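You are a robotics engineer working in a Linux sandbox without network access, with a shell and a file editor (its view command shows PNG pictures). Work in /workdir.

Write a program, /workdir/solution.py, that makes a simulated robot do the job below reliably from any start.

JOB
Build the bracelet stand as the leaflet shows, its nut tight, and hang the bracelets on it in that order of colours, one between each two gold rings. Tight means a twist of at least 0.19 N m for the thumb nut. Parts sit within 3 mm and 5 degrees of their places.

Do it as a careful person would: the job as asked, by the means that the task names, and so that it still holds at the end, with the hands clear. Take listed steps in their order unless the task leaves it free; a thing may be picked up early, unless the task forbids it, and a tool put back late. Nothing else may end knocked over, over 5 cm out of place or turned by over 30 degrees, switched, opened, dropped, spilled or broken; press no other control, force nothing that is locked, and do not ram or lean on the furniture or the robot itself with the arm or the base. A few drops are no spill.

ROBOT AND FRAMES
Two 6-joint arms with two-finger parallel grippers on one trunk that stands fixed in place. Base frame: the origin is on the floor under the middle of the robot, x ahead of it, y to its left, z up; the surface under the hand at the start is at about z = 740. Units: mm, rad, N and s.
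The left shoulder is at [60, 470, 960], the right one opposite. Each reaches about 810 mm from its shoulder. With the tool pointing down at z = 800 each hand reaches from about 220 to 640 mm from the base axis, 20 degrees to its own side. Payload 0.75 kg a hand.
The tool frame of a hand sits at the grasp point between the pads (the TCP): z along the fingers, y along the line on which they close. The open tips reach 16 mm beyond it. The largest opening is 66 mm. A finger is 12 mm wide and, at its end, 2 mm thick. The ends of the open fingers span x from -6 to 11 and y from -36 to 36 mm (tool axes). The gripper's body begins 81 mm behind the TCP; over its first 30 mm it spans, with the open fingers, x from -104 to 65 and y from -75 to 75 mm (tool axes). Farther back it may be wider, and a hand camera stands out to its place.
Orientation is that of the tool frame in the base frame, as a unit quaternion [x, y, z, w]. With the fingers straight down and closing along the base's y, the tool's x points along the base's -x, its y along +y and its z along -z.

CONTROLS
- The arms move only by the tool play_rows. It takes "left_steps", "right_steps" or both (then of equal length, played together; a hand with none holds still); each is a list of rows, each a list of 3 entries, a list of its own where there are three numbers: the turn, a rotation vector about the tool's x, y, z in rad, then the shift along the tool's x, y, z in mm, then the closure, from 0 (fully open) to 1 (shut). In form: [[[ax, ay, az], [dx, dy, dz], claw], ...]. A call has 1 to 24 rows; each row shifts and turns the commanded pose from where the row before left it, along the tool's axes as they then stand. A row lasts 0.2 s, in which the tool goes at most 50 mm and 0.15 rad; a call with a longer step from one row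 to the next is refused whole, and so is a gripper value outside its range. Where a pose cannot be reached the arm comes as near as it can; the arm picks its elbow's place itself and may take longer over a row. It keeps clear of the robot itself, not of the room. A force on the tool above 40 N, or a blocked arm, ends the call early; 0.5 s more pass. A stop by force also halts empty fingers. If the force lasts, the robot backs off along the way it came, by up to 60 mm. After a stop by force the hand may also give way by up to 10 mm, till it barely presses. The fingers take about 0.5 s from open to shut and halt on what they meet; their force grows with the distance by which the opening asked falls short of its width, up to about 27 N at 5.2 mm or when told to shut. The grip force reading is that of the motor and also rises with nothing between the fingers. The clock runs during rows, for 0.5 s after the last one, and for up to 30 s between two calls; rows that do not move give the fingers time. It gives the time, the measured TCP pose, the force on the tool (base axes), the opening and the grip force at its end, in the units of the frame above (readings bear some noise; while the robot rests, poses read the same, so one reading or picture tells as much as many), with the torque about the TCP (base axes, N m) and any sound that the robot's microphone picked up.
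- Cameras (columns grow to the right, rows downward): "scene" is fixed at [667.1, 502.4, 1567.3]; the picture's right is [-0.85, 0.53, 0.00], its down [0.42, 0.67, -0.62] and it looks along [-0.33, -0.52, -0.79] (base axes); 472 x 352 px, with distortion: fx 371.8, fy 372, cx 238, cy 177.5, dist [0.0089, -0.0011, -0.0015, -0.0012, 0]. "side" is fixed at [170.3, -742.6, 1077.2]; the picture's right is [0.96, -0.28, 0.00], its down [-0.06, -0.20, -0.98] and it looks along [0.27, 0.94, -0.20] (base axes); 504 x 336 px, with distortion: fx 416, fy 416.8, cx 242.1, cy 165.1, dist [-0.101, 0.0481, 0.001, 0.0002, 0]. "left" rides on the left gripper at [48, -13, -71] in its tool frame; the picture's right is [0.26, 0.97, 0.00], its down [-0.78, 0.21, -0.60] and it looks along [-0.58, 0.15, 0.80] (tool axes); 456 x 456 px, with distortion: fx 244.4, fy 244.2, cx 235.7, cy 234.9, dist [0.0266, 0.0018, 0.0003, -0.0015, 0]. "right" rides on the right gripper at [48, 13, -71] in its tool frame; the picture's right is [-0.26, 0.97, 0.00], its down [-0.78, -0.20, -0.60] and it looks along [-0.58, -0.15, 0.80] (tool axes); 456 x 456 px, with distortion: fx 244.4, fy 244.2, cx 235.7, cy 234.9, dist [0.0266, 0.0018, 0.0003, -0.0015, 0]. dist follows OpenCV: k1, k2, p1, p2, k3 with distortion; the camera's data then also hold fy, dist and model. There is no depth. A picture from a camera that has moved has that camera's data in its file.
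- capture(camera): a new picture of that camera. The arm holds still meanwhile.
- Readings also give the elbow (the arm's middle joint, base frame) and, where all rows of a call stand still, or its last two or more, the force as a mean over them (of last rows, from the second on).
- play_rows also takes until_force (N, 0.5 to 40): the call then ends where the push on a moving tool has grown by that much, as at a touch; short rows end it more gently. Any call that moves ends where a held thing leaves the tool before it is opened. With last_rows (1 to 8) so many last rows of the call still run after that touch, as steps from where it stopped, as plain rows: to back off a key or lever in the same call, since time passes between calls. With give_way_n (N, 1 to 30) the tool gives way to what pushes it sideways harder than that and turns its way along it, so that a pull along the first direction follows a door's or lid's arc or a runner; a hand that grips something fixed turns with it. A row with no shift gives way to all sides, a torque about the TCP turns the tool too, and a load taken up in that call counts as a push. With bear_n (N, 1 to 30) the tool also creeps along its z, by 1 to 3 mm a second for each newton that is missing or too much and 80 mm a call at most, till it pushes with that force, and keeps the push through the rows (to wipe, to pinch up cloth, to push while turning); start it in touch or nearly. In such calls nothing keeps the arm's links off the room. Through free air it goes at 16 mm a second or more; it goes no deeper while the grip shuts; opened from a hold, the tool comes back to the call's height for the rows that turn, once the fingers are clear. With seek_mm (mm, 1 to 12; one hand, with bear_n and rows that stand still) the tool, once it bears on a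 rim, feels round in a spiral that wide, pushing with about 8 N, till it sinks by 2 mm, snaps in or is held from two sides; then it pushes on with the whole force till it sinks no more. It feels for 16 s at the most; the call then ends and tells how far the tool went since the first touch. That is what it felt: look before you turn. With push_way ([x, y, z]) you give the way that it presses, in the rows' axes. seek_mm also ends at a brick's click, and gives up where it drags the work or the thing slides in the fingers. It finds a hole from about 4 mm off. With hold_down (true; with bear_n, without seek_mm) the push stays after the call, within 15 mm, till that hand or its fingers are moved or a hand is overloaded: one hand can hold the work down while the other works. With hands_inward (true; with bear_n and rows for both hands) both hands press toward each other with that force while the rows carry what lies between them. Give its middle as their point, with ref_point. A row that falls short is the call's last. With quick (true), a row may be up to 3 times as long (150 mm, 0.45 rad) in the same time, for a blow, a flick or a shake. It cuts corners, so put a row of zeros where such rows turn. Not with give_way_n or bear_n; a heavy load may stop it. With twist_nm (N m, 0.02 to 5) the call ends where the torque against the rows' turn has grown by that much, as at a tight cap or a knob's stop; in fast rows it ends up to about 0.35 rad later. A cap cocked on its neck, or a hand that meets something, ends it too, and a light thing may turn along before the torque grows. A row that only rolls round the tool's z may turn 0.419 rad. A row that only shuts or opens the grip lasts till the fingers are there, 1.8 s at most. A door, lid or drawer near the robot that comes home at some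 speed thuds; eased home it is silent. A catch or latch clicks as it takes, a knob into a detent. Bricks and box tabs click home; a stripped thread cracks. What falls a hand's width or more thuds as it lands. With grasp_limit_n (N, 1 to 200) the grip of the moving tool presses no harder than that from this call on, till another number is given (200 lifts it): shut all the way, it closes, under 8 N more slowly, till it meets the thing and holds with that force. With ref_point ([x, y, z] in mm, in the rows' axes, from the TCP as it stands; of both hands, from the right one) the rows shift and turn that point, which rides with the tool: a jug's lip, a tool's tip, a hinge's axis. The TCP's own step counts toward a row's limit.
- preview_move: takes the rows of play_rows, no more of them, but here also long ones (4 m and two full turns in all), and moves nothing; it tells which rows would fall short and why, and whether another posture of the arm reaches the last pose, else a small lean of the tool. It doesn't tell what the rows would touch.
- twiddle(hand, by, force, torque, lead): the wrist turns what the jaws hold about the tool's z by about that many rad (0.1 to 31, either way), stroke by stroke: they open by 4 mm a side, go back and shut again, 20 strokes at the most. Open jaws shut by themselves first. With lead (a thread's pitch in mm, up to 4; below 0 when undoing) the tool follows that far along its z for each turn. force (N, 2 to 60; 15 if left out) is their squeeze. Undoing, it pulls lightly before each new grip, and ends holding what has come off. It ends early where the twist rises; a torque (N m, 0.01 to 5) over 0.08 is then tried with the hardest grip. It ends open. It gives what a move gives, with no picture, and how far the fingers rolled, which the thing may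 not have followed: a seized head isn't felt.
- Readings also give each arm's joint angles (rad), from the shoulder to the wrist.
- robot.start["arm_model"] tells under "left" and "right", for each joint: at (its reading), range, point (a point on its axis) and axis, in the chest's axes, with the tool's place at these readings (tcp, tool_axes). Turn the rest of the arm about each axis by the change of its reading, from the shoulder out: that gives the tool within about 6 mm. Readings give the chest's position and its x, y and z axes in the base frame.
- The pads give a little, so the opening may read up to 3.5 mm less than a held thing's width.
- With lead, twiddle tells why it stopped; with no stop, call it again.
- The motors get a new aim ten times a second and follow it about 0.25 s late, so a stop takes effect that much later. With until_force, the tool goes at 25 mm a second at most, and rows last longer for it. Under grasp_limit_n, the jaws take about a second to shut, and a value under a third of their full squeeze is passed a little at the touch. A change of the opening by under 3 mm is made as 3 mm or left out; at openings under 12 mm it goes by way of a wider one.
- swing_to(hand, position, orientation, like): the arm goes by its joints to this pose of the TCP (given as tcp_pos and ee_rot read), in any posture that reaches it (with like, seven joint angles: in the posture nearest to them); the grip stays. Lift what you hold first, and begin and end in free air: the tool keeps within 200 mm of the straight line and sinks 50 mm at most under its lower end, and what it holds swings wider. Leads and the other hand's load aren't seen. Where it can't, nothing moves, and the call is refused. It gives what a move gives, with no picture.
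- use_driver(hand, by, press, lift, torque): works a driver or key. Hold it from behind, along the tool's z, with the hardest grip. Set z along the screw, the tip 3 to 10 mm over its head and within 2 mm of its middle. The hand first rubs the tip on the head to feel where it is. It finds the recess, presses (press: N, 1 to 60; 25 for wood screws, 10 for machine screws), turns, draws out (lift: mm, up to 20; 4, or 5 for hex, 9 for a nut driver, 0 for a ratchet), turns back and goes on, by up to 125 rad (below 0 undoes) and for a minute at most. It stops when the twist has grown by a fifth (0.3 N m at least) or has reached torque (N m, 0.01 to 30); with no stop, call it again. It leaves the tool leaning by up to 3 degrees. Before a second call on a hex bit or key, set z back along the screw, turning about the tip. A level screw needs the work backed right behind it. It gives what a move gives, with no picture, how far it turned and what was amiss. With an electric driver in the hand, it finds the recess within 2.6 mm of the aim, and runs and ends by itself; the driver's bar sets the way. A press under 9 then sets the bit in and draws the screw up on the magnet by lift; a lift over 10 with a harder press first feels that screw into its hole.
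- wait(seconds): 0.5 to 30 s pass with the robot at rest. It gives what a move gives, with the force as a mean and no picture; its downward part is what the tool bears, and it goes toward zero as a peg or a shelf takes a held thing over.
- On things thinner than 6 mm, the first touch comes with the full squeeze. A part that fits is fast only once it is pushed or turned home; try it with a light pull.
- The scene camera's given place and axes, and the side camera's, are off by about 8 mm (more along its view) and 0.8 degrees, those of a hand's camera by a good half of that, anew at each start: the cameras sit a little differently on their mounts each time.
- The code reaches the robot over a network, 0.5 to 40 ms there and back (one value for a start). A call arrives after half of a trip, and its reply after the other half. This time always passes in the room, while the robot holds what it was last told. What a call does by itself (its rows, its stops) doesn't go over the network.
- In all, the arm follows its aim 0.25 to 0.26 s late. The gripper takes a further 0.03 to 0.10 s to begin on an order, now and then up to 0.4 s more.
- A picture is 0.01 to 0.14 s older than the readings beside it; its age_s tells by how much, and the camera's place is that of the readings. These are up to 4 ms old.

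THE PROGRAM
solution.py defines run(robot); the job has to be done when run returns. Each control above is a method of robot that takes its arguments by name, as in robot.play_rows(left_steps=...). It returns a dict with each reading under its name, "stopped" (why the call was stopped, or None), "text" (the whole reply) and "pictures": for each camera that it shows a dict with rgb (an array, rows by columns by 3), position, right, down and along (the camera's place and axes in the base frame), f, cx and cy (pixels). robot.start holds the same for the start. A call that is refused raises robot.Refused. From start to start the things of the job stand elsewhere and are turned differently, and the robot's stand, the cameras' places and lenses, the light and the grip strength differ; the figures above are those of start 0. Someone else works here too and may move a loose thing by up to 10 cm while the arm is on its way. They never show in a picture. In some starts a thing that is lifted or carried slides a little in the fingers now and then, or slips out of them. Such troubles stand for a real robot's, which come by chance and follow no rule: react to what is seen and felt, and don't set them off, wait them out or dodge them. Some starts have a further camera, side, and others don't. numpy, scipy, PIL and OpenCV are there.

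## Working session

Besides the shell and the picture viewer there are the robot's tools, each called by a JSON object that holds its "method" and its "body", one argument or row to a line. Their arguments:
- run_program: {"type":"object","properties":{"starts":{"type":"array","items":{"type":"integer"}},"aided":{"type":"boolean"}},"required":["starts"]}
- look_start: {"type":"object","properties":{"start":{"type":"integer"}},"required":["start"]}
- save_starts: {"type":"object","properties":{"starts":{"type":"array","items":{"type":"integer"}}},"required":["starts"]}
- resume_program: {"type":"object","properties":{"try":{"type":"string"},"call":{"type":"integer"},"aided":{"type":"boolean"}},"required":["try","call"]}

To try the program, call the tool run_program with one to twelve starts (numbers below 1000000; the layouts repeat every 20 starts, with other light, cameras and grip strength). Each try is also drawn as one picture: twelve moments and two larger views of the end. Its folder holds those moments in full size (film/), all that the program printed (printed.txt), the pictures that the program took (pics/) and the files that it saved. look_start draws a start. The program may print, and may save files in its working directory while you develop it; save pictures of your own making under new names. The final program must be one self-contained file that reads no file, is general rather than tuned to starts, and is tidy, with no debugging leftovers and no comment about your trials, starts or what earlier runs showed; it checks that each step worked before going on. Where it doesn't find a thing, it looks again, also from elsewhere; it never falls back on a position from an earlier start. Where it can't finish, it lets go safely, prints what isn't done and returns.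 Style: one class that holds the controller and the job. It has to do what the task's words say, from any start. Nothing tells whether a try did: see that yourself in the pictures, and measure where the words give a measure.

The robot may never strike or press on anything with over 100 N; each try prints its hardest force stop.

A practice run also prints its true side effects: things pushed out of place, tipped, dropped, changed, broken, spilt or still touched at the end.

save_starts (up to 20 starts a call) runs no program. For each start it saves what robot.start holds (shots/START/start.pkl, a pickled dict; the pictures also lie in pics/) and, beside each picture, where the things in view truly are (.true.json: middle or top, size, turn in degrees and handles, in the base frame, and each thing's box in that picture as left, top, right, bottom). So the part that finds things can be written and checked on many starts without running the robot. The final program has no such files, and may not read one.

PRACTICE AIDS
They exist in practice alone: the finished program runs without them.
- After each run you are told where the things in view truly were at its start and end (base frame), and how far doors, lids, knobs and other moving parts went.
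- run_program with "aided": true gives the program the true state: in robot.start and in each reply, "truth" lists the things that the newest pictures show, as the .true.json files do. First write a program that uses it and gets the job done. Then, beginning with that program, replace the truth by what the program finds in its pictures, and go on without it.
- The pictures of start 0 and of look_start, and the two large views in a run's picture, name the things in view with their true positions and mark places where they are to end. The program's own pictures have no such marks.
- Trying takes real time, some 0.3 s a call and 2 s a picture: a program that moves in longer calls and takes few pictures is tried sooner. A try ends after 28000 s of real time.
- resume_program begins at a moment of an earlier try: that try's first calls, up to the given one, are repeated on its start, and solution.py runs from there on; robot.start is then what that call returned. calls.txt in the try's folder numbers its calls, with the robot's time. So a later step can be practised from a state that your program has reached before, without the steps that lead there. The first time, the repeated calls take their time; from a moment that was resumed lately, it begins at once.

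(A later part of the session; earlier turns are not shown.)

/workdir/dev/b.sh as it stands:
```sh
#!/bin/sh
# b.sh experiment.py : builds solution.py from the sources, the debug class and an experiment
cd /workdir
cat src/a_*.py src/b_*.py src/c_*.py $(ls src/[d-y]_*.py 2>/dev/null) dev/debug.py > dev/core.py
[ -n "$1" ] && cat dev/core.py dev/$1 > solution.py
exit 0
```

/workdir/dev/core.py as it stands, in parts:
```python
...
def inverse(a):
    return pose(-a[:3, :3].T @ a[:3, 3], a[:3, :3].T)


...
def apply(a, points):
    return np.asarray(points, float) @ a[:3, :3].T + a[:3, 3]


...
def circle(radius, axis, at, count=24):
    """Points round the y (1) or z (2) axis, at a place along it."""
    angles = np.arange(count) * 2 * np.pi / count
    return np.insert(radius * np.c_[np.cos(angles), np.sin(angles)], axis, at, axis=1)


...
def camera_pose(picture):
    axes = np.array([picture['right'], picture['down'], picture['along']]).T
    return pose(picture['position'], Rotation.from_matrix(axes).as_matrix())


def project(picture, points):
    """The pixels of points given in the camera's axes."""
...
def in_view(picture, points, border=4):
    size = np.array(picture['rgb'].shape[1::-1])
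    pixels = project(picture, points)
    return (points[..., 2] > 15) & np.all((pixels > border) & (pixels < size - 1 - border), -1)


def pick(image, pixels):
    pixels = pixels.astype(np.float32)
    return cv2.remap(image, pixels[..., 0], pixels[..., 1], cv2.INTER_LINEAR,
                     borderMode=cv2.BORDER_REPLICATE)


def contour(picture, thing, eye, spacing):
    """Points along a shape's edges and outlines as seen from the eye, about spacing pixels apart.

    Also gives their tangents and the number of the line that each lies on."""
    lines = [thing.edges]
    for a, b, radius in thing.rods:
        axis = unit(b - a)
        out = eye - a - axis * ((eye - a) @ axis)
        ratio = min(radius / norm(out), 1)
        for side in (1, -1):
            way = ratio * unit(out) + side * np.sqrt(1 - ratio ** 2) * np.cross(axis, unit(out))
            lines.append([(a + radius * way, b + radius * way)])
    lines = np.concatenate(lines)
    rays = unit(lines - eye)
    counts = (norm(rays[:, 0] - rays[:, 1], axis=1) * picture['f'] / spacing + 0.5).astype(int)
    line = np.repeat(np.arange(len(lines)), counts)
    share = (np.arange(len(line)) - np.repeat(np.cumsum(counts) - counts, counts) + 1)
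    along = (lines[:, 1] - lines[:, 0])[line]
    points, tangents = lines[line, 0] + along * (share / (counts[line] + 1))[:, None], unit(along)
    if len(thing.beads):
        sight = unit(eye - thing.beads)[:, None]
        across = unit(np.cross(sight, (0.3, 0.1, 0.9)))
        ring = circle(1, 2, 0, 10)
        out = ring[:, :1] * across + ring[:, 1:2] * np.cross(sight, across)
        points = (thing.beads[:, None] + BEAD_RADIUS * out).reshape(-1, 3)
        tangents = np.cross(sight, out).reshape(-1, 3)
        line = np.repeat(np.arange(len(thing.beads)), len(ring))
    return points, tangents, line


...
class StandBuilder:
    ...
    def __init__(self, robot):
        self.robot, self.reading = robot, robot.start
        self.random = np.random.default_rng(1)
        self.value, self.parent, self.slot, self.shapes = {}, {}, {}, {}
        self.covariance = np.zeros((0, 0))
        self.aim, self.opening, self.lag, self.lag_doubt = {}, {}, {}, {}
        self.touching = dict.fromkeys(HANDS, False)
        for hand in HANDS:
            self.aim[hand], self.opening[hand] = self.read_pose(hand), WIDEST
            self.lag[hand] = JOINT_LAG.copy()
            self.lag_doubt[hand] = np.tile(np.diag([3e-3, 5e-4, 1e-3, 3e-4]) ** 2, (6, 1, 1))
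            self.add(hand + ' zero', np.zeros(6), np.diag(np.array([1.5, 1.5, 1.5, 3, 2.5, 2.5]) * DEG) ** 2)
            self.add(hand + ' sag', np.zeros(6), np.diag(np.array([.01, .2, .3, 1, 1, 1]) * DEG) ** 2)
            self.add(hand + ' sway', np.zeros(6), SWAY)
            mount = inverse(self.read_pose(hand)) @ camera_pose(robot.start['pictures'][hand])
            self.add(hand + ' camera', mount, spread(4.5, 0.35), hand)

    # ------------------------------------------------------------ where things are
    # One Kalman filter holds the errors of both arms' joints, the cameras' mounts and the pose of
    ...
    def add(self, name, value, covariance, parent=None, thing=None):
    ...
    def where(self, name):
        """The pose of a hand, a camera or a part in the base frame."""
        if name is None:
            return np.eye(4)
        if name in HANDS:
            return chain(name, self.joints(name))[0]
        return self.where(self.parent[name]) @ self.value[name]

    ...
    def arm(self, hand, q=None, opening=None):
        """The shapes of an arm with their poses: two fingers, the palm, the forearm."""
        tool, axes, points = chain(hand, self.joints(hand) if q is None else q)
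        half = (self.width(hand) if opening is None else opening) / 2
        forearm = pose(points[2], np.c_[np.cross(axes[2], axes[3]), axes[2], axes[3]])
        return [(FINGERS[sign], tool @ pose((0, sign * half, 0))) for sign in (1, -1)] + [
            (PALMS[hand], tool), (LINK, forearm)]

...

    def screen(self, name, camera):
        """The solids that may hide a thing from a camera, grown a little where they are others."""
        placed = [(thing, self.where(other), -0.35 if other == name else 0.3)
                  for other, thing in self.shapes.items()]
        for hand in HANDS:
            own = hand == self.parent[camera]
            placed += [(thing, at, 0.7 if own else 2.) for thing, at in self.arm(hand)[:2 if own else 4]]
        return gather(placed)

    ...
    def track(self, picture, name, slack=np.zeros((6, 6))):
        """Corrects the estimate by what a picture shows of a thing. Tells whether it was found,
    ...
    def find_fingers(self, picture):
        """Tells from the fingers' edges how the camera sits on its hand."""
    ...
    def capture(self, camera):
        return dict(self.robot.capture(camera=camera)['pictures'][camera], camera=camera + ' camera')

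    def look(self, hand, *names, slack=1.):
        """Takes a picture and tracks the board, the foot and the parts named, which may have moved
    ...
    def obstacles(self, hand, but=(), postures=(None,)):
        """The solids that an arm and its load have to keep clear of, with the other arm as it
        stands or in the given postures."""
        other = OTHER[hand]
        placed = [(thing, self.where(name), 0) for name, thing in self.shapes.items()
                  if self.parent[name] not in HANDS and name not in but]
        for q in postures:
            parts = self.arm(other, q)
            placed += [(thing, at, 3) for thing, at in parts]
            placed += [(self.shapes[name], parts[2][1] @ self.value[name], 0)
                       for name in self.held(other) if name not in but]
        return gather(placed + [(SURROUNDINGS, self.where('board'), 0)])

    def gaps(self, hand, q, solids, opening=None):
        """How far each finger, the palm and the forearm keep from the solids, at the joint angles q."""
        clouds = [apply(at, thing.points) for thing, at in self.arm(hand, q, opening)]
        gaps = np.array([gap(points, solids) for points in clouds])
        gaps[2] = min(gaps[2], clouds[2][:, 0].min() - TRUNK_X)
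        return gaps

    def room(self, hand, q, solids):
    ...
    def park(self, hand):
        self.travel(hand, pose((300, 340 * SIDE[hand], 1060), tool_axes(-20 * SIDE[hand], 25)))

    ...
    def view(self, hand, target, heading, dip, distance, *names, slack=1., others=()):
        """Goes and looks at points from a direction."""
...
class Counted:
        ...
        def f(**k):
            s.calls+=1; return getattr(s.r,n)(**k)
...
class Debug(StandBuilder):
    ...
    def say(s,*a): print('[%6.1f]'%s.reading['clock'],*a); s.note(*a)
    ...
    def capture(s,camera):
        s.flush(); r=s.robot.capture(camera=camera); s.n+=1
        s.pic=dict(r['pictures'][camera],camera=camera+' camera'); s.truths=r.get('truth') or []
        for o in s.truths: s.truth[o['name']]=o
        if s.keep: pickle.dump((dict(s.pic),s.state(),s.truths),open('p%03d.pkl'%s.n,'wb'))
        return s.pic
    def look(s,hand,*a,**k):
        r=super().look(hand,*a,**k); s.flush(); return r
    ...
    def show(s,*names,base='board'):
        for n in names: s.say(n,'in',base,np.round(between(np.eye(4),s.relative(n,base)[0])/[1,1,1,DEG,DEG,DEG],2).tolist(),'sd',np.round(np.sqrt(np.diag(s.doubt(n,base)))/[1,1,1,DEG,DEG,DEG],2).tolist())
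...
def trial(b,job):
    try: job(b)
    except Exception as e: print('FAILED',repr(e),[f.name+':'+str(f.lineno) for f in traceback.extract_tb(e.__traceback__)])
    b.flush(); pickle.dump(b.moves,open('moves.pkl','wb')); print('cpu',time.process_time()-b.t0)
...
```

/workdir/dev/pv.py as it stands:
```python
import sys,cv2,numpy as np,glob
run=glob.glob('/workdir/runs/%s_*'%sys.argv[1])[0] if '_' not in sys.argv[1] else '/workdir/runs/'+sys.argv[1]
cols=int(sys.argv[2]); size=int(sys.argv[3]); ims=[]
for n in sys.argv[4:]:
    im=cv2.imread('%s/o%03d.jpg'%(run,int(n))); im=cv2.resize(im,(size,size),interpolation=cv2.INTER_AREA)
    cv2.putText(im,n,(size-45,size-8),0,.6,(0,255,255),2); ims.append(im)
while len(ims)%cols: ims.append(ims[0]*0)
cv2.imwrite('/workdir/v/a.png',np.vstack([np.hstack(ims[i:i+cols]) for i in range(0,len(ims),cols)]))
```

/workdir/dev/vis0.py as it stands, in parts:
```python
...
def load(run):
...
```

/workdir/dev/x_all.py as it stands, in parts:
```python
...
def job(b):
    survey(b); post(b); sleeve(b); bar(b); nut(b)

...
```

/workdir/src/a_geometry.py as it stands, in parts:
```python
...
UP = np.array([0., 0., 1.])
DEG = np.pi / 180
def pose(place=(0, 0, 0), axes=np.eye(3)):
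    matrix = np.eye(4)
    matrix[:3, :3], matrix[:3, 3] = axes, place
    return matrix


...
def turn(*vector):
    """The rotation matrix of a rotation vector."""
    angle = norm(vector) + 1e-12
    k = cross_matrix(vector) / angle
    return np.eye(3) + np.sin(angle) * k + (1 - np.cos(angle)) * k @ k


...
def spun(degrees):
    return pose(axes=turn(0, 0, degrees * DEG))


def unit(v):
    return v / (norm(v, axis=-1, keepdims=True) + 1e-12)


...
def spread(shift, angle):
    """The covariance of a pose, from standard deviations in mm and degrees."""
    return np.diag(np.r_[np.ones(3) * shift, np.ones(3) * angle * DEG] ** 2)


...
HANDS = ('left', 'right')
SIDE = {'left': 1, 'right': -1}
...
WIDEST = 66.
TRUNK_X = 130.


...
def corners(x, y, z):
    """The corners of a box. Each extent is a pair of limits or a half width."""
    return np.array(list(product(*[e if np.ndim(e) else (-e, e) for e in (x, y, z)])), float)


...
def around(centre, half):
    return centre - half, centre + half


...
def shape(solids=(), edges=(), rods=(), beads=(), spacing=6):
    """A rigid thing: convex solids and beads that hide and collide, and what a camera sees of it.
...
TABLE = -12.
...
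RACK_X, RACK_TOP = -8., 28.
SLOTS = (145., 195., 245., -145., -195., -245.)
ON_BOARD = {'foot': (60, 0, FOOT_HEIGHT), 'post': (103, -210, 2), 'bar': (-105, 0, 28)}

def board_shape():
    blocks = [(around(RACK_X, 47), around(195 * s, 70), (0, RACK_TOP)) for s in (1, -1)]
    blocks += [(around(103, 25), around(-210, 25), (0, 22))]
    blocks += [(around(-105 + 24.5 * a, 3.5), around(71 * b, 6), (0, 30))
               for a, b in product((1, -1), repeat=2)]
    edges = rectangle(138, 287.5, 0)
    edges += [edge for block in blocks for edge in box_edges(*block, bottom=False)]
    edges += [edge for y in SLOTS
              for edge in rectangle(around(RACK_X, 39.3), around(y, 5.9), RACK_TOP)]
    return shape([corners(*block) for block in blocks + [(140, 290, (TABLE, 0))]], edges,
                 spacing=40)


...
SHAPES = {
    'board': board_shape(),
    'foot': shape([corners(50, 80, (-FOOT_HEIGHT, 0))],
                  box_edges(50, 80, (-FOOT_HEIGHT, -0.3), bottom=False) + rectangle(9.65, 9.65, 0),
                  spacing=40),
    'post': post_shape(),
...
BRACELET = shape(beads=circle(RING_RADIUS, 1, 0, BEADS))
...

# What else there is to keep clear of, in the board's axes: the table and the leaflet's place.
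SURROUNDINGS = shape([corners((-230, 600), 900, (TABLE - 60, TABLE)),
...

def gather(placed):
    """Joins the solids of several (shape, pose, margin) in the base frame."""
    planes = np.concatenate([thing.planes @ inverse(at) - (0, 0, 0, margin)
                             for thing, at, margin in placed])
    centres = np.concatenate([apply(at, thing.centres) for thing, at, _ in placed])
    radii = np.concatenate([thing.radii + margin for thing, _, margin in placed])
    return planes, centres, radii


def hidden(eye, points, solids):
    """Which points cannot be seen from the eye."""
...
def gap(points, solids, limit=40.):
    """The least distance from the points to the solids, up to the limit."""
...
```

{"method": "run_program", "body": {
  "starts": [3],
  "aided": true
}}

```text
start 3: the program ran to its end; ended at 243 s after 161 calls; force stops 0; side effects: none; picture: runs/018_start3/film.png
truly, at the start (base frame, mm): square post middle [538.0, -175.0, 846.0], turned -90.0 degrees; square sleeve middle [521.0, 312.0, 760.0], turned 178.0 degrees; velvet bar middle [330.0, 35.0, 780.0], turned -90.0 degrees; bead bracelet middle [427.0, 230.0, 792.0], turned -172.0 degrees; bead bracelet middle [427.0, -210.0, 792.0], turned -172.0 degrees; bead bracelet middle [427.0, -110.0, 792.0], turned -172.0 degrees; bead bracelet middle [427.0, 280.0, 792.0], turned -172.0 degrees; bead bracelet middle [427.0, 180.0, 792.0], turned -172.0 degrees; bead bracelet middle [427.0, -160.0, 792.0], turned -172.0 degrees; thumb nut middle [535.0, 260.0, 760.0], turned 90.0 degrees; bracelet board middle [435.0, 35.0, 761.0], turned -90.0 degrees; marble foot middle [495.0, 35.0, 765.0], turned -90.0 degrees; bracelet stand leaflet middle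 [712.0, -48.0, 873.0], turned -84.0 degrees
truly, at the end (base frame, mm): square post middle [495.0, 35.0, 850.0], turned -89.0 degrees; square sleeve middle [496.0, 36.0, 786.0], turned -89.0 degrees; velvet bar middle [495.0, 35.0, 913.0], turned -89.0 degrees; bead bracelet middle [427.0, 229.0, 792.0], turned 90.0 degrees; bead bracelet middle [427.0, -211.0, 792.0], turned 90.0 degrees; bead bracelet middle [427.0, -111.0, 792.0], turned 90.0 degrees; bead bracelet middle [427.0, 279.0, 792.0], turned 90.0 degrees; bead bracelet middle [427.0, 179.0, 792.0], turned 90.0 degrees; bead bracelet middle [427.0, -161.0, 792.0], turned 90.0 degrees; thumb nut middle [494.0, 303.0, 760.0], turned 89.0 degrees; marble foot middle [495.0, 35.0, 765.0], turned -90.0 degrees; bracelet board middle [435.0, 35.0, 761.0], turned -90.0 degrees; bracelet stand leaflet middle [712.0, -48.0, 873.0], turned -84.0 degrees
(9.777426465597069), np.float64(-10.011912778482952), np.float64(-3.692796187431509)]
[  91.9] width 31.3
[  95.5] sleeve in left [3.83, -0.12, 14.95, 100.04, -98.97, -43.88] sd [0.2, 0.76, 0.24, 0.28, 0.31, 0.48]
[ 114.2] sleeve in post [1.05, -0.94, 223.99, -4.52, 1.43, -88.71] sd [0.29, 0.16, 0.29, 0.29, 0.32, 0.52]
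[ 129.3] HOVER sleeve [0.8, -0.23, 146.16, 0.38, -0.36, -89.38]
[ 134.2] PECK sleeve [0.05, -0.04, 137.08, -0.33, 0.04, -89.69] True
[ 137.2] 110 [-0.24, -0.02, 109.3, 0.17, 0.58, -89.96] [-0.73, -0.24, -21.54, -0.06, 0.0, 0.15]
[ 140.9] 70 [0.65, 0.25, 67.54, -0.59, 0.09, -90.12] [-0.74, -0.02, -21.7, -0.16, -0.01, 0.17]
[ 143.9] 40 [0.22, -0.21, 40.76, 0.15, 0.01, -90.04] [-0.72, -0.16, -21.71, -0.19, -0.02, 0.24]
[ 146.1] 27.0 [-0.1, 0.03, 29.87, -0.03, -0.25, -89.91] [-0.69, -0.15, -21.76, -0.19, -0.02, 0.28]
[ 148.0] 27.0 [0.72, 0.69, 29.53, -0.09, -0.09, -88.34] [-0.18, 0.03, -21.49, -0.24, -0.05, 0.29]
[ 151.0] 27.0 [0.17, 0.55, 29.4, 0.1, 0.11, -88.42] [-0.26, -0.12, -21.5, -0.11, -0.0, 0.24]
[ 159.3] MARK sleeve call 107
[ 173.3] width 39.1
[ 173.3] bar in left [-34.69, -0.11, 9.03, -108.5, -108.51, -31.8] sd [0.46, 0.68, 0.43, 0.12, 0.23, 0.14]
[ 177.0] bar in left [-34.53, -0.19, 8.88, -108.38, -108.42, -31.93] sd [0.4, 0.58, 0.39, 0.11, 0.17, 0.14]
[ 182.9] bar in left [-34.89, -0.11, 9.21, -108.44, -108.46, -31.86] sd [0.27, 0.34, 0.28, 0.11, 0.16, 0.14]
[ 201.1] bar in post [-0.03, -2.49, 232.27, -0.66, -0.42, -0.19] sd [0.2, 0.17, 0.23, 0.08, 0.16, 0.22]
[ 203.9] bar in post [-1.26, -0.74, 206.26, 0.39, 0.41, 0.12] sd [0.19, 0.15, 0.17, 0.07, 0.14, 0.2]
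[ 207.7] HOVER bar [0.19, -0.46, 196.52, 0.13, -0.16, -0.02]
[ 212.6] PECK bar [-0.11, -0.21, 189.19, -0.22, -0.03, -0.18] True
[ 214.8] 175 [0.41, 0.25, 175.98, -0.08, -0.19, 0.02] [-0.17, 0.1, -20.74, -0.03, -0.07, 0.61]
[ 217.3] 160 [-0.15, 0.45, 161.35, 0.03, -0.31, -0.17] [-0.22, 0.14, -20.76, -0.03, -0.03, 0.63]
[ 219.2] 154.0 [-0.21, 0.18, 155.77, -0.6, 0.35, -0.16] [-0.15, 0.18, -20.69, 0.02, -0.12, 0.64]
[ 221.7] 154.0 [-0.03, -0.11, 155.84, -0.09, 0.8, -0.32] [-0.18, 0.21, -20.72, 0.04, -0.11, 0.68]
[ 224.8] 154.0 [-0.09, -0.0, 155.74, -0.13, 0.8, -0.33] [-0.2, 0.22, -20.65, 0.07, -0.13, 0.72]
[ 232.6] MARK bar call 157
[ 232.6] [-inf -inf -inf -inf -inf -inf -inf -inf -inf -inf  -9.  10.  10.  10.  -0.  -9.  -6.  -7.  -6. -10.  -6. -13. -17. -17.]
FAILED Mishap('the nut is not where it was') ['trial:1141', 'job:1206', 'nut:1214', 'reach:1002']
cpu 21.603988265999998
```

```bash
cd /workdir; grep -E "PECK|MARK|TEXT" runs/018_start3/printed.txt | cut -c1-150
```

```text
[  58.2] PECK post [-0.36, -0.27, -4.69, 0.17, 0.86, -0.07] True
[  74.1] MARK post call 46
[ 134.2] PECK sleeve [0.05, -0.04, 137.08, -0.33, 0.04, -89.69] True
[ 159.3] MARK sleeve call 107
[ 212.6] PECK bar [-0.11, -0.21, 189.19, -0.22, -0.03, -0.18] True
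[ 232.6] MARK bar call 157
```

```bash
cd /workdir/dev; python3 - <<'EOF'
import pickle,cv2,numpy as np
ims=[]
for n in range(20):
    st=pickle.load(open(f'/workdir/shots/{n}/start.pkl','rb')); p=st['pictures']['scene']
    im=cv2.resize(p['rgb'],(380,285),interpolation=cv2.INTER_AREA).copy(); cv2.putText(im,str(n),(3,16),0,.6,(255,255,0),2); ims.append(im)
cv2.imwrite('/workdir/v/a.png',np.vstack([np.hstack(ims[i:i+5]) for i in range(0,20,5)])[...,::-1])
print([k for k in st['pictures']['scene']])
EOF
```

```text
['position', 'right', 'down', 'along', 'f', 'cx', 'cy', 'fy', 'dist', 'model', 'age_s', 'rgb']
```

View /workdir/v/a.png

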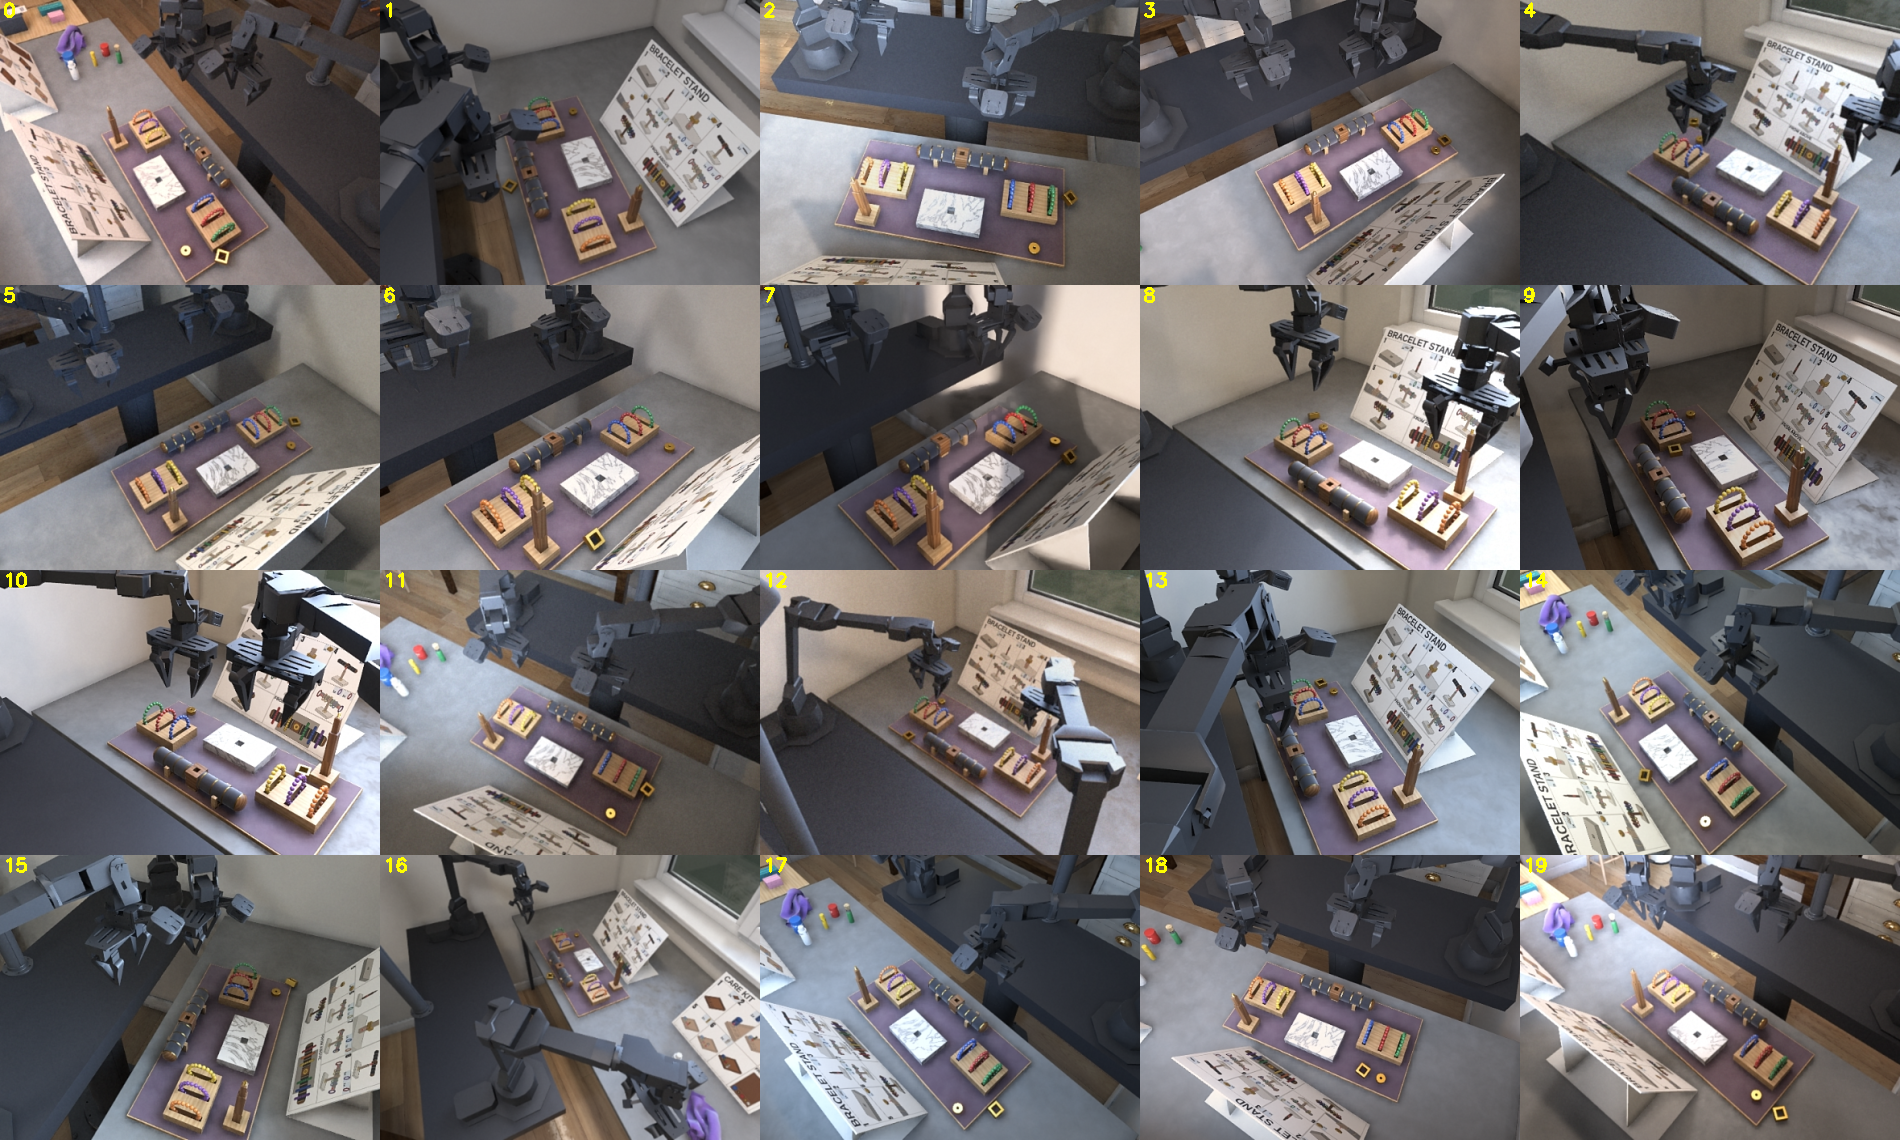

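```bash
cd /workdir/dev; ./b.sh; python3 - <<'EOF'
from core import *
import json
ims=[]
for n in (5,7,1,16):
    st=pickle.load(open(f'/workdir/shots/{n}/start.pkl','rb')); p=st['pictures']['scene']
    B=[t for t in json.load(open(f'/workdir/shots/{n}/pics/000_scene.true.json'))['things'] if t['name']=='bracelet board'][0]['centre']
    im=cv2.resize(p['rgb'],(0,0),fx=2,fy=2,interpolation=cv2.INTER_CUBIC); im=(255*(im/255)**.7).astype(np.uint8)
    C=inverse(camera_pose(p))
    def line(a,b,c,t):
        P=apply(C,np.linspace(a,b,60)); P=P[in_view(p,P)]
        U=project(p,P)*2
        for u in U: cv2.circle(im,tuple(u.astype(int).tolist()),1,c,-1)
        if len(U): cv2.putText(im,t,tuple(U[len(U)//2].astype(int).tolist()),0,.5,c,1)
    for y in (500,600,700): line((200,y,740),(900,y,740),(255,255,0),'y%d'%y)
    for x in (250,300,350): line((x,-500,740),(x,700,740),(0,255,255),'x%d'%x)
    for x in (100,150,200): line((x,-600,834),(x,600,834),(255,0,255),'x%d'%x)
    cv2.putText(im,str(n)+str(B),(3,16),0,.6,(255,255,0),2); ims.append(cv2.resize(im,(900,680)))
cv2.imwrite('/workdir/v/a.png',np.vstack([np.hstack(ims[i:i+2]) for i in range(0,4,2)])[...,::-1])
print(st['arm_model']['left'] if not isinstance(st['arm_model']['left'],dict) else {k:str(v)[:300] for k,v in st['arm_model']['left'].items()})
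EOF
```

```text
{'at': '[0.89221, 0.20874, 0.0, 1.36188, -0.00087, 1.58668, 0.88907]', 'range': '[[-3.05433, 3.05433], [-1.81514, 1.22173], [0.0, 0.0], [0.03491, 3.10669], [-3.05433, 3.05433], [-1.8326, 2.19911], [-3.05433, 3.05433]]', 'point': '[[60.0, 470.0, -48.0], [60.0, 470.0, 0.0], [60.0, 470.0, 0.0], [135.6, 376.2, 281.1], [261.1, 220.6, 281.2], [323.9, 142.7, 281.2], [322.9, 144.0, 176.5]]', 'axis': '[[0.0, 0.0, -1.0], [0.7785, 0.6277, 0.0], [0.0, 0.0, 0.0], [0.7785, 0.6277, 0.0], [-0.6277, 0.7785, -0.0002], [0.7785, 0.6277, 0.0009], [0.0091, -0.0128, 0.9999]]', 'slides': '[False, False, False, False, False, False, False]', 'tcp': '[322.2, 145.3, 81.5]', 'tool_axes': '[[-1.0, 0.0023, 0.0083], [0.0024, 0.9999, 0.0127], [-0.0083, 0.0127, -0.9999]]'}
```

View /workdir/v/a.png

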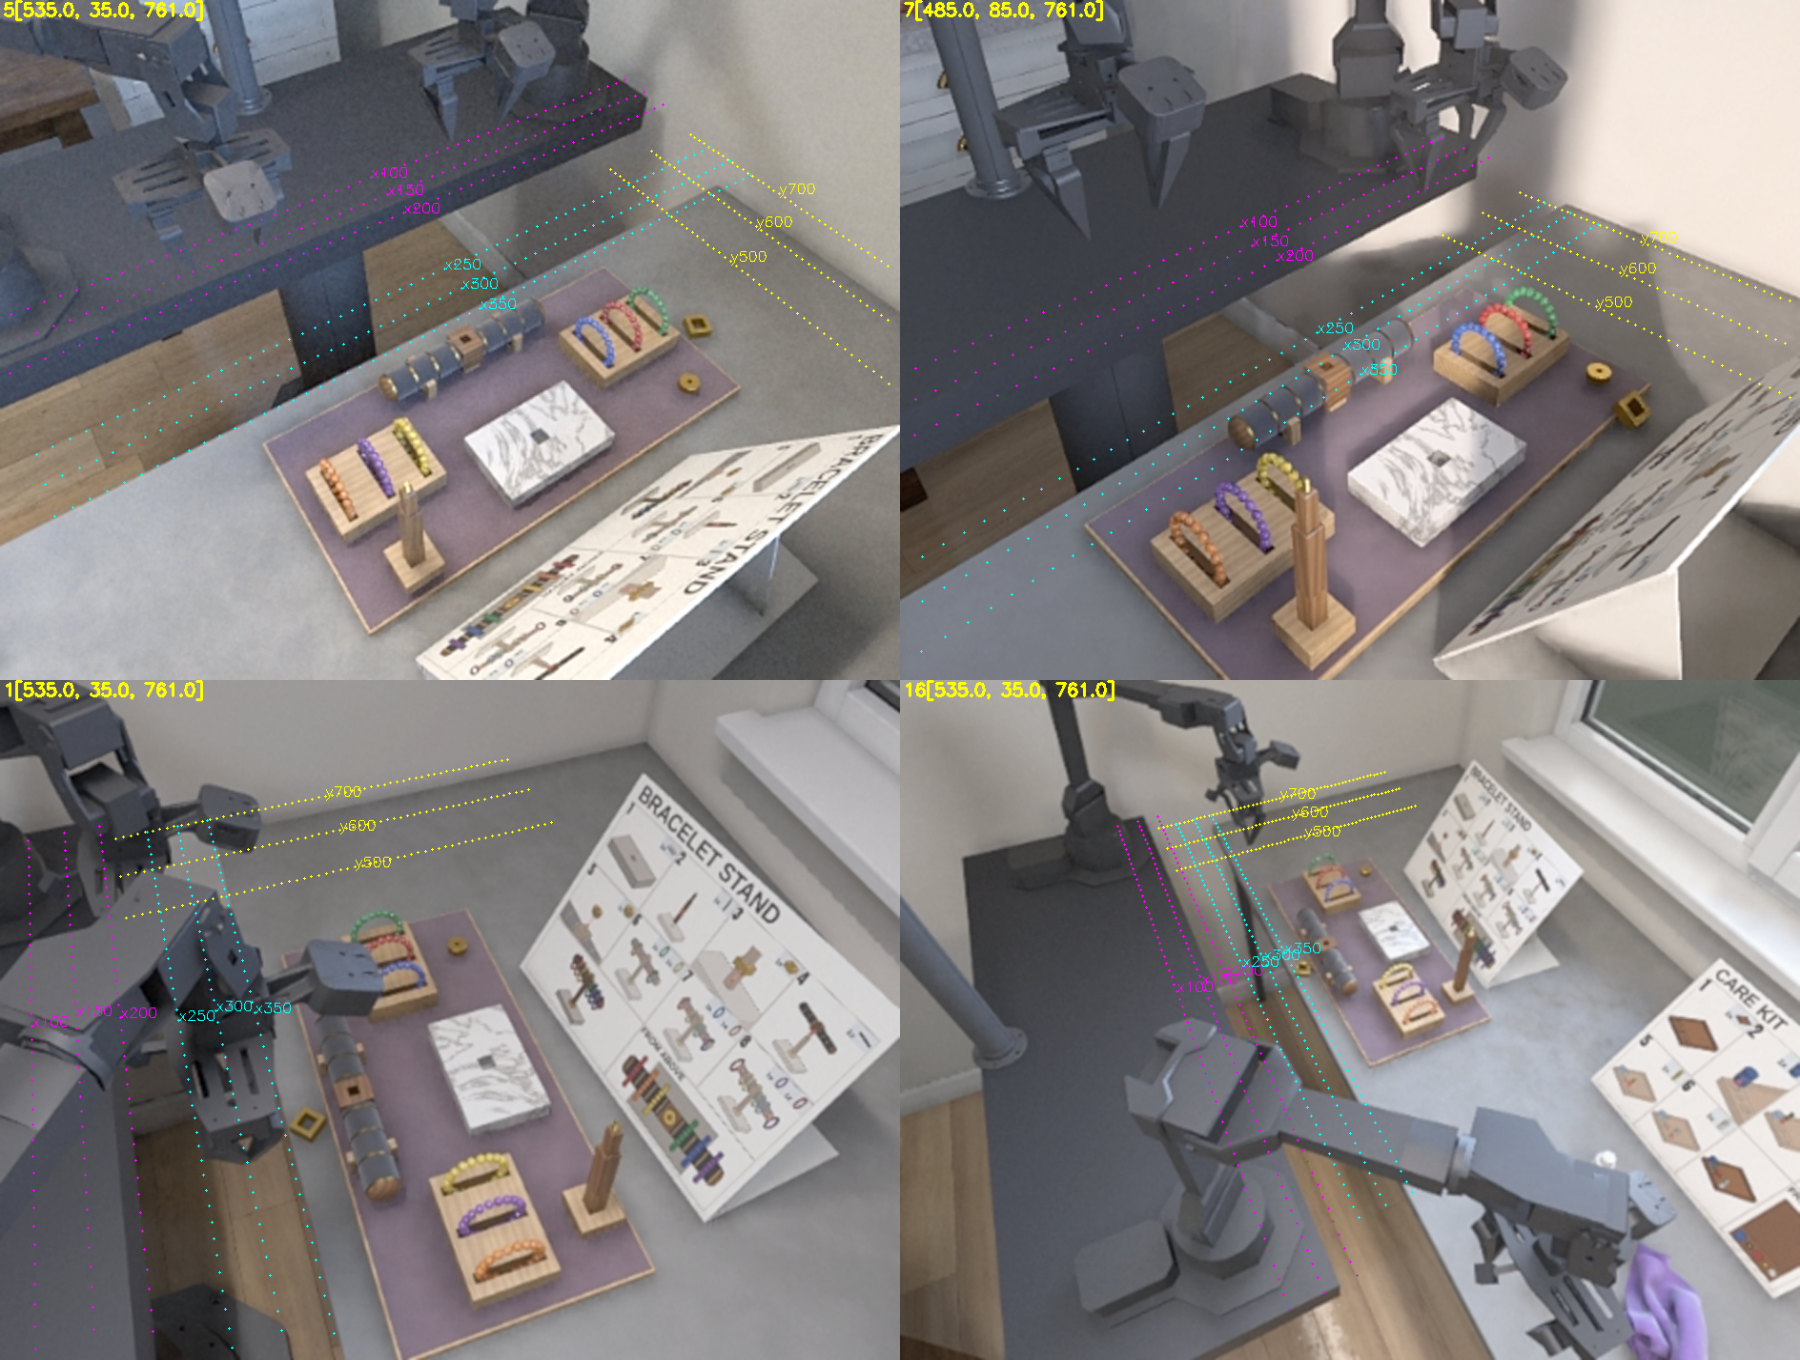

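```bash
cd /workdir; python3 - <<'EOF'
s=open('src/a_geometry.py').read()
a=s.index("# What else there is to keep clear of"); b=s.index("def gather(")
s=s[:a]+'''# What else there is to keep clear of. In the board's axes: the table, the wall, the row of leaflets
# and the neighbouring job. In the base frame: the robot's own beam and mast.
SURROUNDINGS = shape([corners((-195, 600), (-1500, 620), (TABLE - 60, TABLE)),
                      corners(900, (620, 700), (-300, 900)),
                      np.vstack([corners((195, 400), (-1500, 310), (TABLE, TABLE)),
                                 corners((250, 400), (-1500, 310), (260, 260))]),
                      corners((-195, 600), (-1500, -520), (TABLE, 120))], spacing=900)
TRUNK = shape([corners((-300, 170), 640, (700, 836)), corners((-200, 40), 60, (836, 1700))], spacing=900)


'''+s[b:]
s=s.replace("TRUNK_X = 130.\n","")
open('src/a_geometry.py','w').write(s)
s=open('src/c_core.py').read()
s=s.replace('''        clouds = [apply(at, thing.points) for thing, at in self.arm(hand, q, opening)]
        gaps = np.array([gap(points, solids) for points in clouds])
        gaps[2] = min(gaps[2], clouds[2][:, 0].min() - TRUNK_X)
        return gaps
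''','''        return np.array([gap(apply(at, thing.points), solids) for thing, at in self.arm(hand, q, opening)])
''')
s=s.replace("[(SURROUNDINGS, self.where('board'), 0)])","[(SURROUNDINGS, self.where('board'), 0), (TRUNK, np.eye(4), 0)])")
s=s.replace('''            self.add(hand + ' camera', mount, spread(4.5, 0.35), hand)
''','''            self.add(hand + ' camera', mount, spread(4.5, 0.35), hand)
        self.add('scene camera', camera_pose(robot.start['pictures']['scene']), spread((8, 8, 14), 0.8))
''')
open('src/c_core.py','w').write(s)
s=open('src/b_pictures.py').read()
s=s.replace('''def contour(picture''','''def goldness(picture):
    """How golden each pixel is, from 0 to 1."""
    red, green, blue = np.moveaxis(np.log(cv2.GaussianBlur(picture['rgb'], (0, 0), 0.8) + 8.), 2, 0)
    return np.clip(2.5 * (green - blue) - 0.6, 0, 1) * (red > green - 0.05) * (red - green < 0.9 * (green - blue))


def contour(picture''')
open('src/b_pictures.py','w').write(s)
EOF
cat > src/e_find.py <<'EOF'

    # ------------------------------------------------------------ finding

    def discover(self, picture, name, parent, guesses, covariance, least):
        """Tries a thing at each guessed pose and keeps the best fit, if it is good enough."""
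        fits = []
        for guess in guesses:
            self.add(name, guess, covariance, parent, SHAPES[name])
            fit = self.fit(picture, name, 0)
            if fit:
                fits.append((fit.share * fit.count ** 0.3, inverse(self.where(parent))
                             @ self.where(picture['camera']) @ fit.pose, fit))
        _, at, fit = max(fits, key=lambda entry: entry[0], default=(0, None, None))
        self.dbg = sorted([(round(f[0],2),round(f[2].share,2),round(f[2].count),f[1][:3,3].round().tolist()) for f in fits])[::-1]
        if fit and fit.share > least:
            self.add(name, at, covariance, parent)
            if self.track(picture, name):
                return True
        self.shapes.pop(name, None)
        return False

    def find_board(self, picture):
        guesses = [pose((x, y, 740 - TABLE)) for x in range(390, 600, 50) for y in range(-60, 160, 50)]
        if not self.discover(picture, 'board', None, guesses, spread((25, 25, 2), (0.05, 0.05, 3)), 0.5):
            return False
        for name, place in ON_BOARD.items():
            self.add(name, pose(place), spread((1, 1, 0.2), (0.3, 0.3, 1)), 'board', SHAPES[name])
        return True

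    def gold_spots(self, picture, name):
        """The places on and round the board where a picture shows gold that is nothing known."""
        x, y = np.mgrid[-200:220:3., -420:420:3.]
        camera = self.where(picture['camera'])
        places = apply(self.where('board'), np.stack([x, y, np.where(board_edge(x, y) < 0, 12, 0)], -1))
        seen = apply(inverse(camera), places)
        gold = pick(goldness(picture).astype(np.float32), project(picture, seen)) * in_view(picture, seen)
        some = gold > 0.1
        solids = self.screen(name, picture['camera'], margin=3)
        gold[some] *= ~hidden(camera[:3, 3], places[some], solids)
        gold[abs(board_edge(x, y)) < 7] *= 0.5
        gold = cv2.GaussianBlur(gold, (0, 0), 3.5)
        peaks = np.argwhere((gold == cv2.dilate(gold, np.ones((9, 9)))) & (gold > 0.12))
        return [(x[i, j], y[i, j]) for i, j in sorted(peaks, key=lambda ij: -gold[tuple(ij)])[:4]]

    def spot(self, picture, name):
        """Looks for the sleeve or the nut in a picture."""
        self.shapes.pop(name, None)
        guesses = []
        for x, y in self.gold_spots(picture, name):
            beyond = board_edge(x, y)
            outward = np.array([board_edge(x + 1, y) - beyond, board_edge(x, y + 1) - beyond, 0])
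            rests = [pose((x, y, 8))] * int(beyond < 8) + [pose((x, y, 8 + TABLE))] * int(beyond > 8)
            if -6 < beyond < 24:
                rests.append(pose((x, y, 4), turn(*np.cross(UP, unit(outward)) * 28 * DEG)))
            guesses += [rest @ spun(yaw) for rest in rests for yaw in (range(0, 90, 18) if name == 'sleeve' else [0])]
        return self.discover(picture, name, 'board', guesses, spread((5, 5, 1.5), (4, 4, 7)), 0.5)
EOF
python3 - <<'EOF'
s=open('/workdir/src/a_geometry.py').read()
s=s.replace('''def board_shape():''','''def board_edge(x, y):
    """How far a place lies beyond the board's edge."""
    return np.maximum(abs(x) - 140, abs(y) - 290)


def board_shape():''')
open('/workdir/src/a_geometry.py','w').write(s)
s=open('/workdir/src/c_core.py').read()
s=s.replace("def screen(self, name, camera):","def screen(self, name, camera, margin=0.3):").replace("-0.35 if other == name else 0.3)","-0.35 if other == name else margin)")
open('/workdir/src/c_core.py','w').write(s)
EOF
dev/b.sh; cd dev; cat > g1.py <<'EOF'
from core import *
import json,sys
for n in range(20):
    st=pickle.load(open(f'/workdir/shots/{n}/start.pkl','rb')); t0=time.time()
    B=[t for t in json.load(open(f'/workdir/shots/{n}/pics/000_scene.true.json'))['things'] if t['name']=='bracelet board'][0]['centre']
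    b=Debug(SimpleNamespace(start=st))
    ok=b.find_board(dict(st['pictures']['scene'],camera='scene camera'))
    d=b.dbg; far=[e for e in d if norm(np.subtract(e[3],d[0][3]))>15]
    print(n,ok,(b.where('board')[:2,3]-B[:2]).round(),d[0][:3],len(d)-len(far),far[0][:3],round(time.time()-t0,1))
EOF
python3 g1.py
```

```text
0 True [-0.  4.] (np.float64(3.7), np.float64(0.73), 223) 17 (np.float64(2.46), np.float64(0.53), 163) 1.6
1 True [8. 5.] (np.float64(3.71), np.float64(0.73), 221) 19 (np.float64(1.99), np.float64(0.45), 138) 1.5
2 True [-5. -0.] (np.float64(3.44), np.float64(0.67), 239) 20 (np.float64(1.02), np.float64(0.26), 95) 1.6
3 True [-2.  4.] (np.float64(3.64), np.float64(0.72), 224) 19 (np.float64(1.99), np.float64(0.45), 142) 1.6
4 True [ -0. -24.] (np.float64(3.91), np.float64(0.74), 252) 17 (np.float64(2.24), np.float64(0.48), 166) 1.5
5 True [-6. -0.] (np.float64(3.41), np.float64(0.69), 210) 20 (np.float64(1.76), np.float64(0.41), 125) 1.5
6 True [ 12. -15.] (np.float64(3.54), np.float64(0.68), 250) 18 (np.float64(1.48), np.float64(0.34), 128) 1.6
7 True [-10.  12.] (np.float64(3.43), np.float64(0.66), 240) 16 (np.float64(1.63), np.float64(0.37), 136) 1.6
8 True [-3. -1.] (np.float64(3.64), np.float64(0.7), 247) 15 (np.float64(1.94), np.float64(0.43), 155) 1.6
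9 True [-4. -6.] (np.float64(3.87), np.float64(0.72), 267) 20 (np.float64(2.31), np.float64(0.49), 178) 1.7
10 True [  7. -10.] (np.float64(3.88), np.float64(0.73), 261) 16 (np.float64(1.7), np.float64(0.39), 141) 1.6
11 True [21.  3.] (np.float64(3.13), np.float64(0.65), 192) 20 (np.float64(1.45), np.float64(0.36), 106) 1.5
12 True [-5.  9.] (np.float64(3.2), np.float64(0.68), 175) 21 (np.float64(2.04), np.float64(0.48), 128) 1.3
13 True [12.  6.] (np.float64(4.07), np.float64(0.78), 251) 20 (np.float64(1.81), np.float64(0.42), 133) 1.6
14 True [  1. -11.] (np.float64(3.83), np.float64(0.74), 236) 18 (np.float64(1.99), np.float64(0.45), 143) 1.6
15 True [-0.  3.] (np.float64(3.78), np.float64(0.72), 249) 19 (np.float64(1.71), np.float64(0.39), 137) 1.6
16 True [-4. 13.] (np.float64(2.7), np.float64(0.66), 112) 24 (np.float64(1.31), np.float64(0.37), 64) 1.1
17 True [  2. -10.] (np.float64(3.79), np.float64(0.75), 222) 18 (np.float64(2.22), np.float64(0.49), 149) 1.5
18 True [-10.   1.] (np.float64(3.64), np.float64(0.72), 222) 18 (np.float64(1.76), np.float64(0.41), 127) 1.5
19 True [ 0. 10.] (np.float64(3.45), np.float64(0.7), 206) 18 (np.float64(1.74), np.float64(0.41), 123) 1.5
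```

```bash
cd /workdir; sed -i 's/(0.05, 0.05, 3)), 0.5):/(0.05, 0.05, 3)), 0.55):/' src/e_find.py
cat > dev/x_sv.py <<'EOF'
def run(robot): trial(Debug(robot),job)
def job(b):
    for h in HANDS: b.find_fingers(dict(b.robot.start['pictures'][h],camera=h+' camera'))
    b.say(b.find_board(b.capture('scene')))
    for n,y in zip(('blue','red','green','yellow','purple','orange'),SLOTS): b.add(n,pose((RACK_X,y,40)),spread((1.5,1,1),(3,8,2)),'board',BRACELET)
    for h in HANDS:
        b.look(h); b.park(h); b.look(h)
    for h,spots in (('left',((-90,230),(90,230),(110,0))),('right',((-120,0),(-90,-230),(90,-230)))):
        for x,y in spots:
            n=b.n; b.view(h,apply(b.where('board'),corners(around(x,60),around(y,70),(5,5))[::2]),-20*SIDE[h],72,310); b.say(h,x,y,b.n>n,b.where(h)[:3,3].round())
        b.park(h)
    b.view('left',apply(b.where('board'),[(240,0,100)]),-30,15,330)
    b.show('board',base=None)
EOF
dev/b.sh x_sv.py
```

```text
(no output)
```

{"method": "run_program", "body": {
  "starts": [16],
  "aided": true
}}

```text
start 16: the program ran to its end; ended at 46 s after 18 calls; force stops 0; side effects: none; picture: runs/019_start16/film.png
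truly, at the start (base frame, mm): square post middle [638.0, -175.0, 846.0], turned -90.0 degrees; square sleeve middle [371.0, 32.0, 748.0], turned 61.0 degrees; velvet bar middle [430.0, 35.0, 780.0], turned -90.0 degrees; bead bracelet middle [527.0, 230.0, 792.0], turned -178.0 degrees; bead bracelet middle [527.0, -210.0, 792.0], turned -178.0 degrees; bead bracelet middle [527.0, -110.0, 792.0], turned -178.0 degrees; bead bracelet middle [527.0, 280.0, 792.0], turned -178.0 degrees; bead bracelet middle [527.0, 180.0, 792.0], turned -178.0 degrees; bead bracelet middle [527.0, -160.0, 792.0], turned -178.0 degrees; thumb nut middle [635.0, 260.0, 760.0], turned 90.0 degrees; bracelet board middle [535.0, 35.0, 761.0], turned -90.0 degrees; oil vial middle [545.0, -645.0, 774.0], turned -90.0 degrees; marble foot middle [595.0, 35.0, 765.0], turned -90.0 degrees
truly, at the end (base frame, mm): square post middle [638.0, -175.0, 846.0], turned -90.0 degrees; square sleeve middle [371.0, 32.0, 748.0], turned 61.0 degrees; velvet bar middle [430.0, 35.0, 780.0], turned -90.0 degrees; bead bracelet middle [527.0, 230.0, 792.0], turned -178.0 degrees; bead bracelet middle [527.0, -210.0, 792.0], turned -178.0 degrees; bead bracelet middle [527.0, -110.0, 792.0], turned -178.0 degrees; bead bracelet middle [527.0, 280.0, 792.0], turned -178.0 degrees; bead bracelet middle [527.0, 180.0, 792.0], turned -178.0 degrees; bead bracelet middle [527.0, -160.0, 792.0], turned -178.0 degrees; thumb nut middle [635.0, 260.0, 760.0], turned 90.0 degrees; marble foot middle [595.0, 35.0, 765.0], turned -90.0 degrees; bracelet board middle [535.0, 35.0, 761.0], turned -90.0 degrees; bracelet stand leaflet middle [818.0, 26.0, 873.0], turned -94.0 degrees
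[   0.0] True
[  16.4] left -90 230 False [ 306.  337. 1066.]
[  16.4] left 90 230 False [ 306.  337. 1066.]
[  16.4] left 110 0 False [ 306.  337. 1066.]
[  28.4] right -120 0 True [378.  30. 983.]
[  28.4] right -90 -230 False [378.  30. 983.]
[  28.4] right 90 -230 False [378.  30. 983.]
[  45.5] board in None [535.17, 33.37, 747.9, 0.76, 1.01, -0.47] sd [2.43, 2.09, 1.76, 0.05, 0.05, 0.25]
cpu 5.2353123450000005
```

```bash
cd /workdir; grep pic runs/019_start16/log.txt | cut -c1-100; cd dev; python3 pv.py 019 4 456 2 3 4 5 6 7 8 9 10 11 12
```

```text
[   0.0]   pic 1 scene board:0.67/113/0
[   0.0]   pic 2 left  board:0.74/137/0 foot:0.93/35/-2
[   7.6]   pic 3 left  board:0.81/152/0 foot:0.86/13/-4
[   7.6]   pic 4 right 
[  16.4]   pic 5 right board:0.75/96/0
[  28.4]   pic 6 right board:0.61/126/0 foot:0.91/39/-5
[  45.5]   pic 7 left  [ WARN:0@0.032] global loadsave.cpp:275 findDecoder imread_('/workdir/runs/019_start16/o008.jpg'): can't open/read file: check file path/integrity
Traceback (most recent call last):
  File "/workdir/dev/pv.py", line 5, in <module>
    im=cv2.imread('%s/o%03d.jpg'%(run,int(n))); im=cv2.resize(im,(size,size),interpolation=cv2.INTER_AREA)
                                                   ~~~~~~~~~~^^^^^^^^^^^^^^^^^^^^^^^^^^^^^^^^^^^^^^^^^^^^^
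cv2.error: OpenCV(4.12.0) /io/opencv/modules/imgproc/src/resize.cpp:4208: error: (-215:Assertion failed) !ssize.empty() in function 'resize'
```

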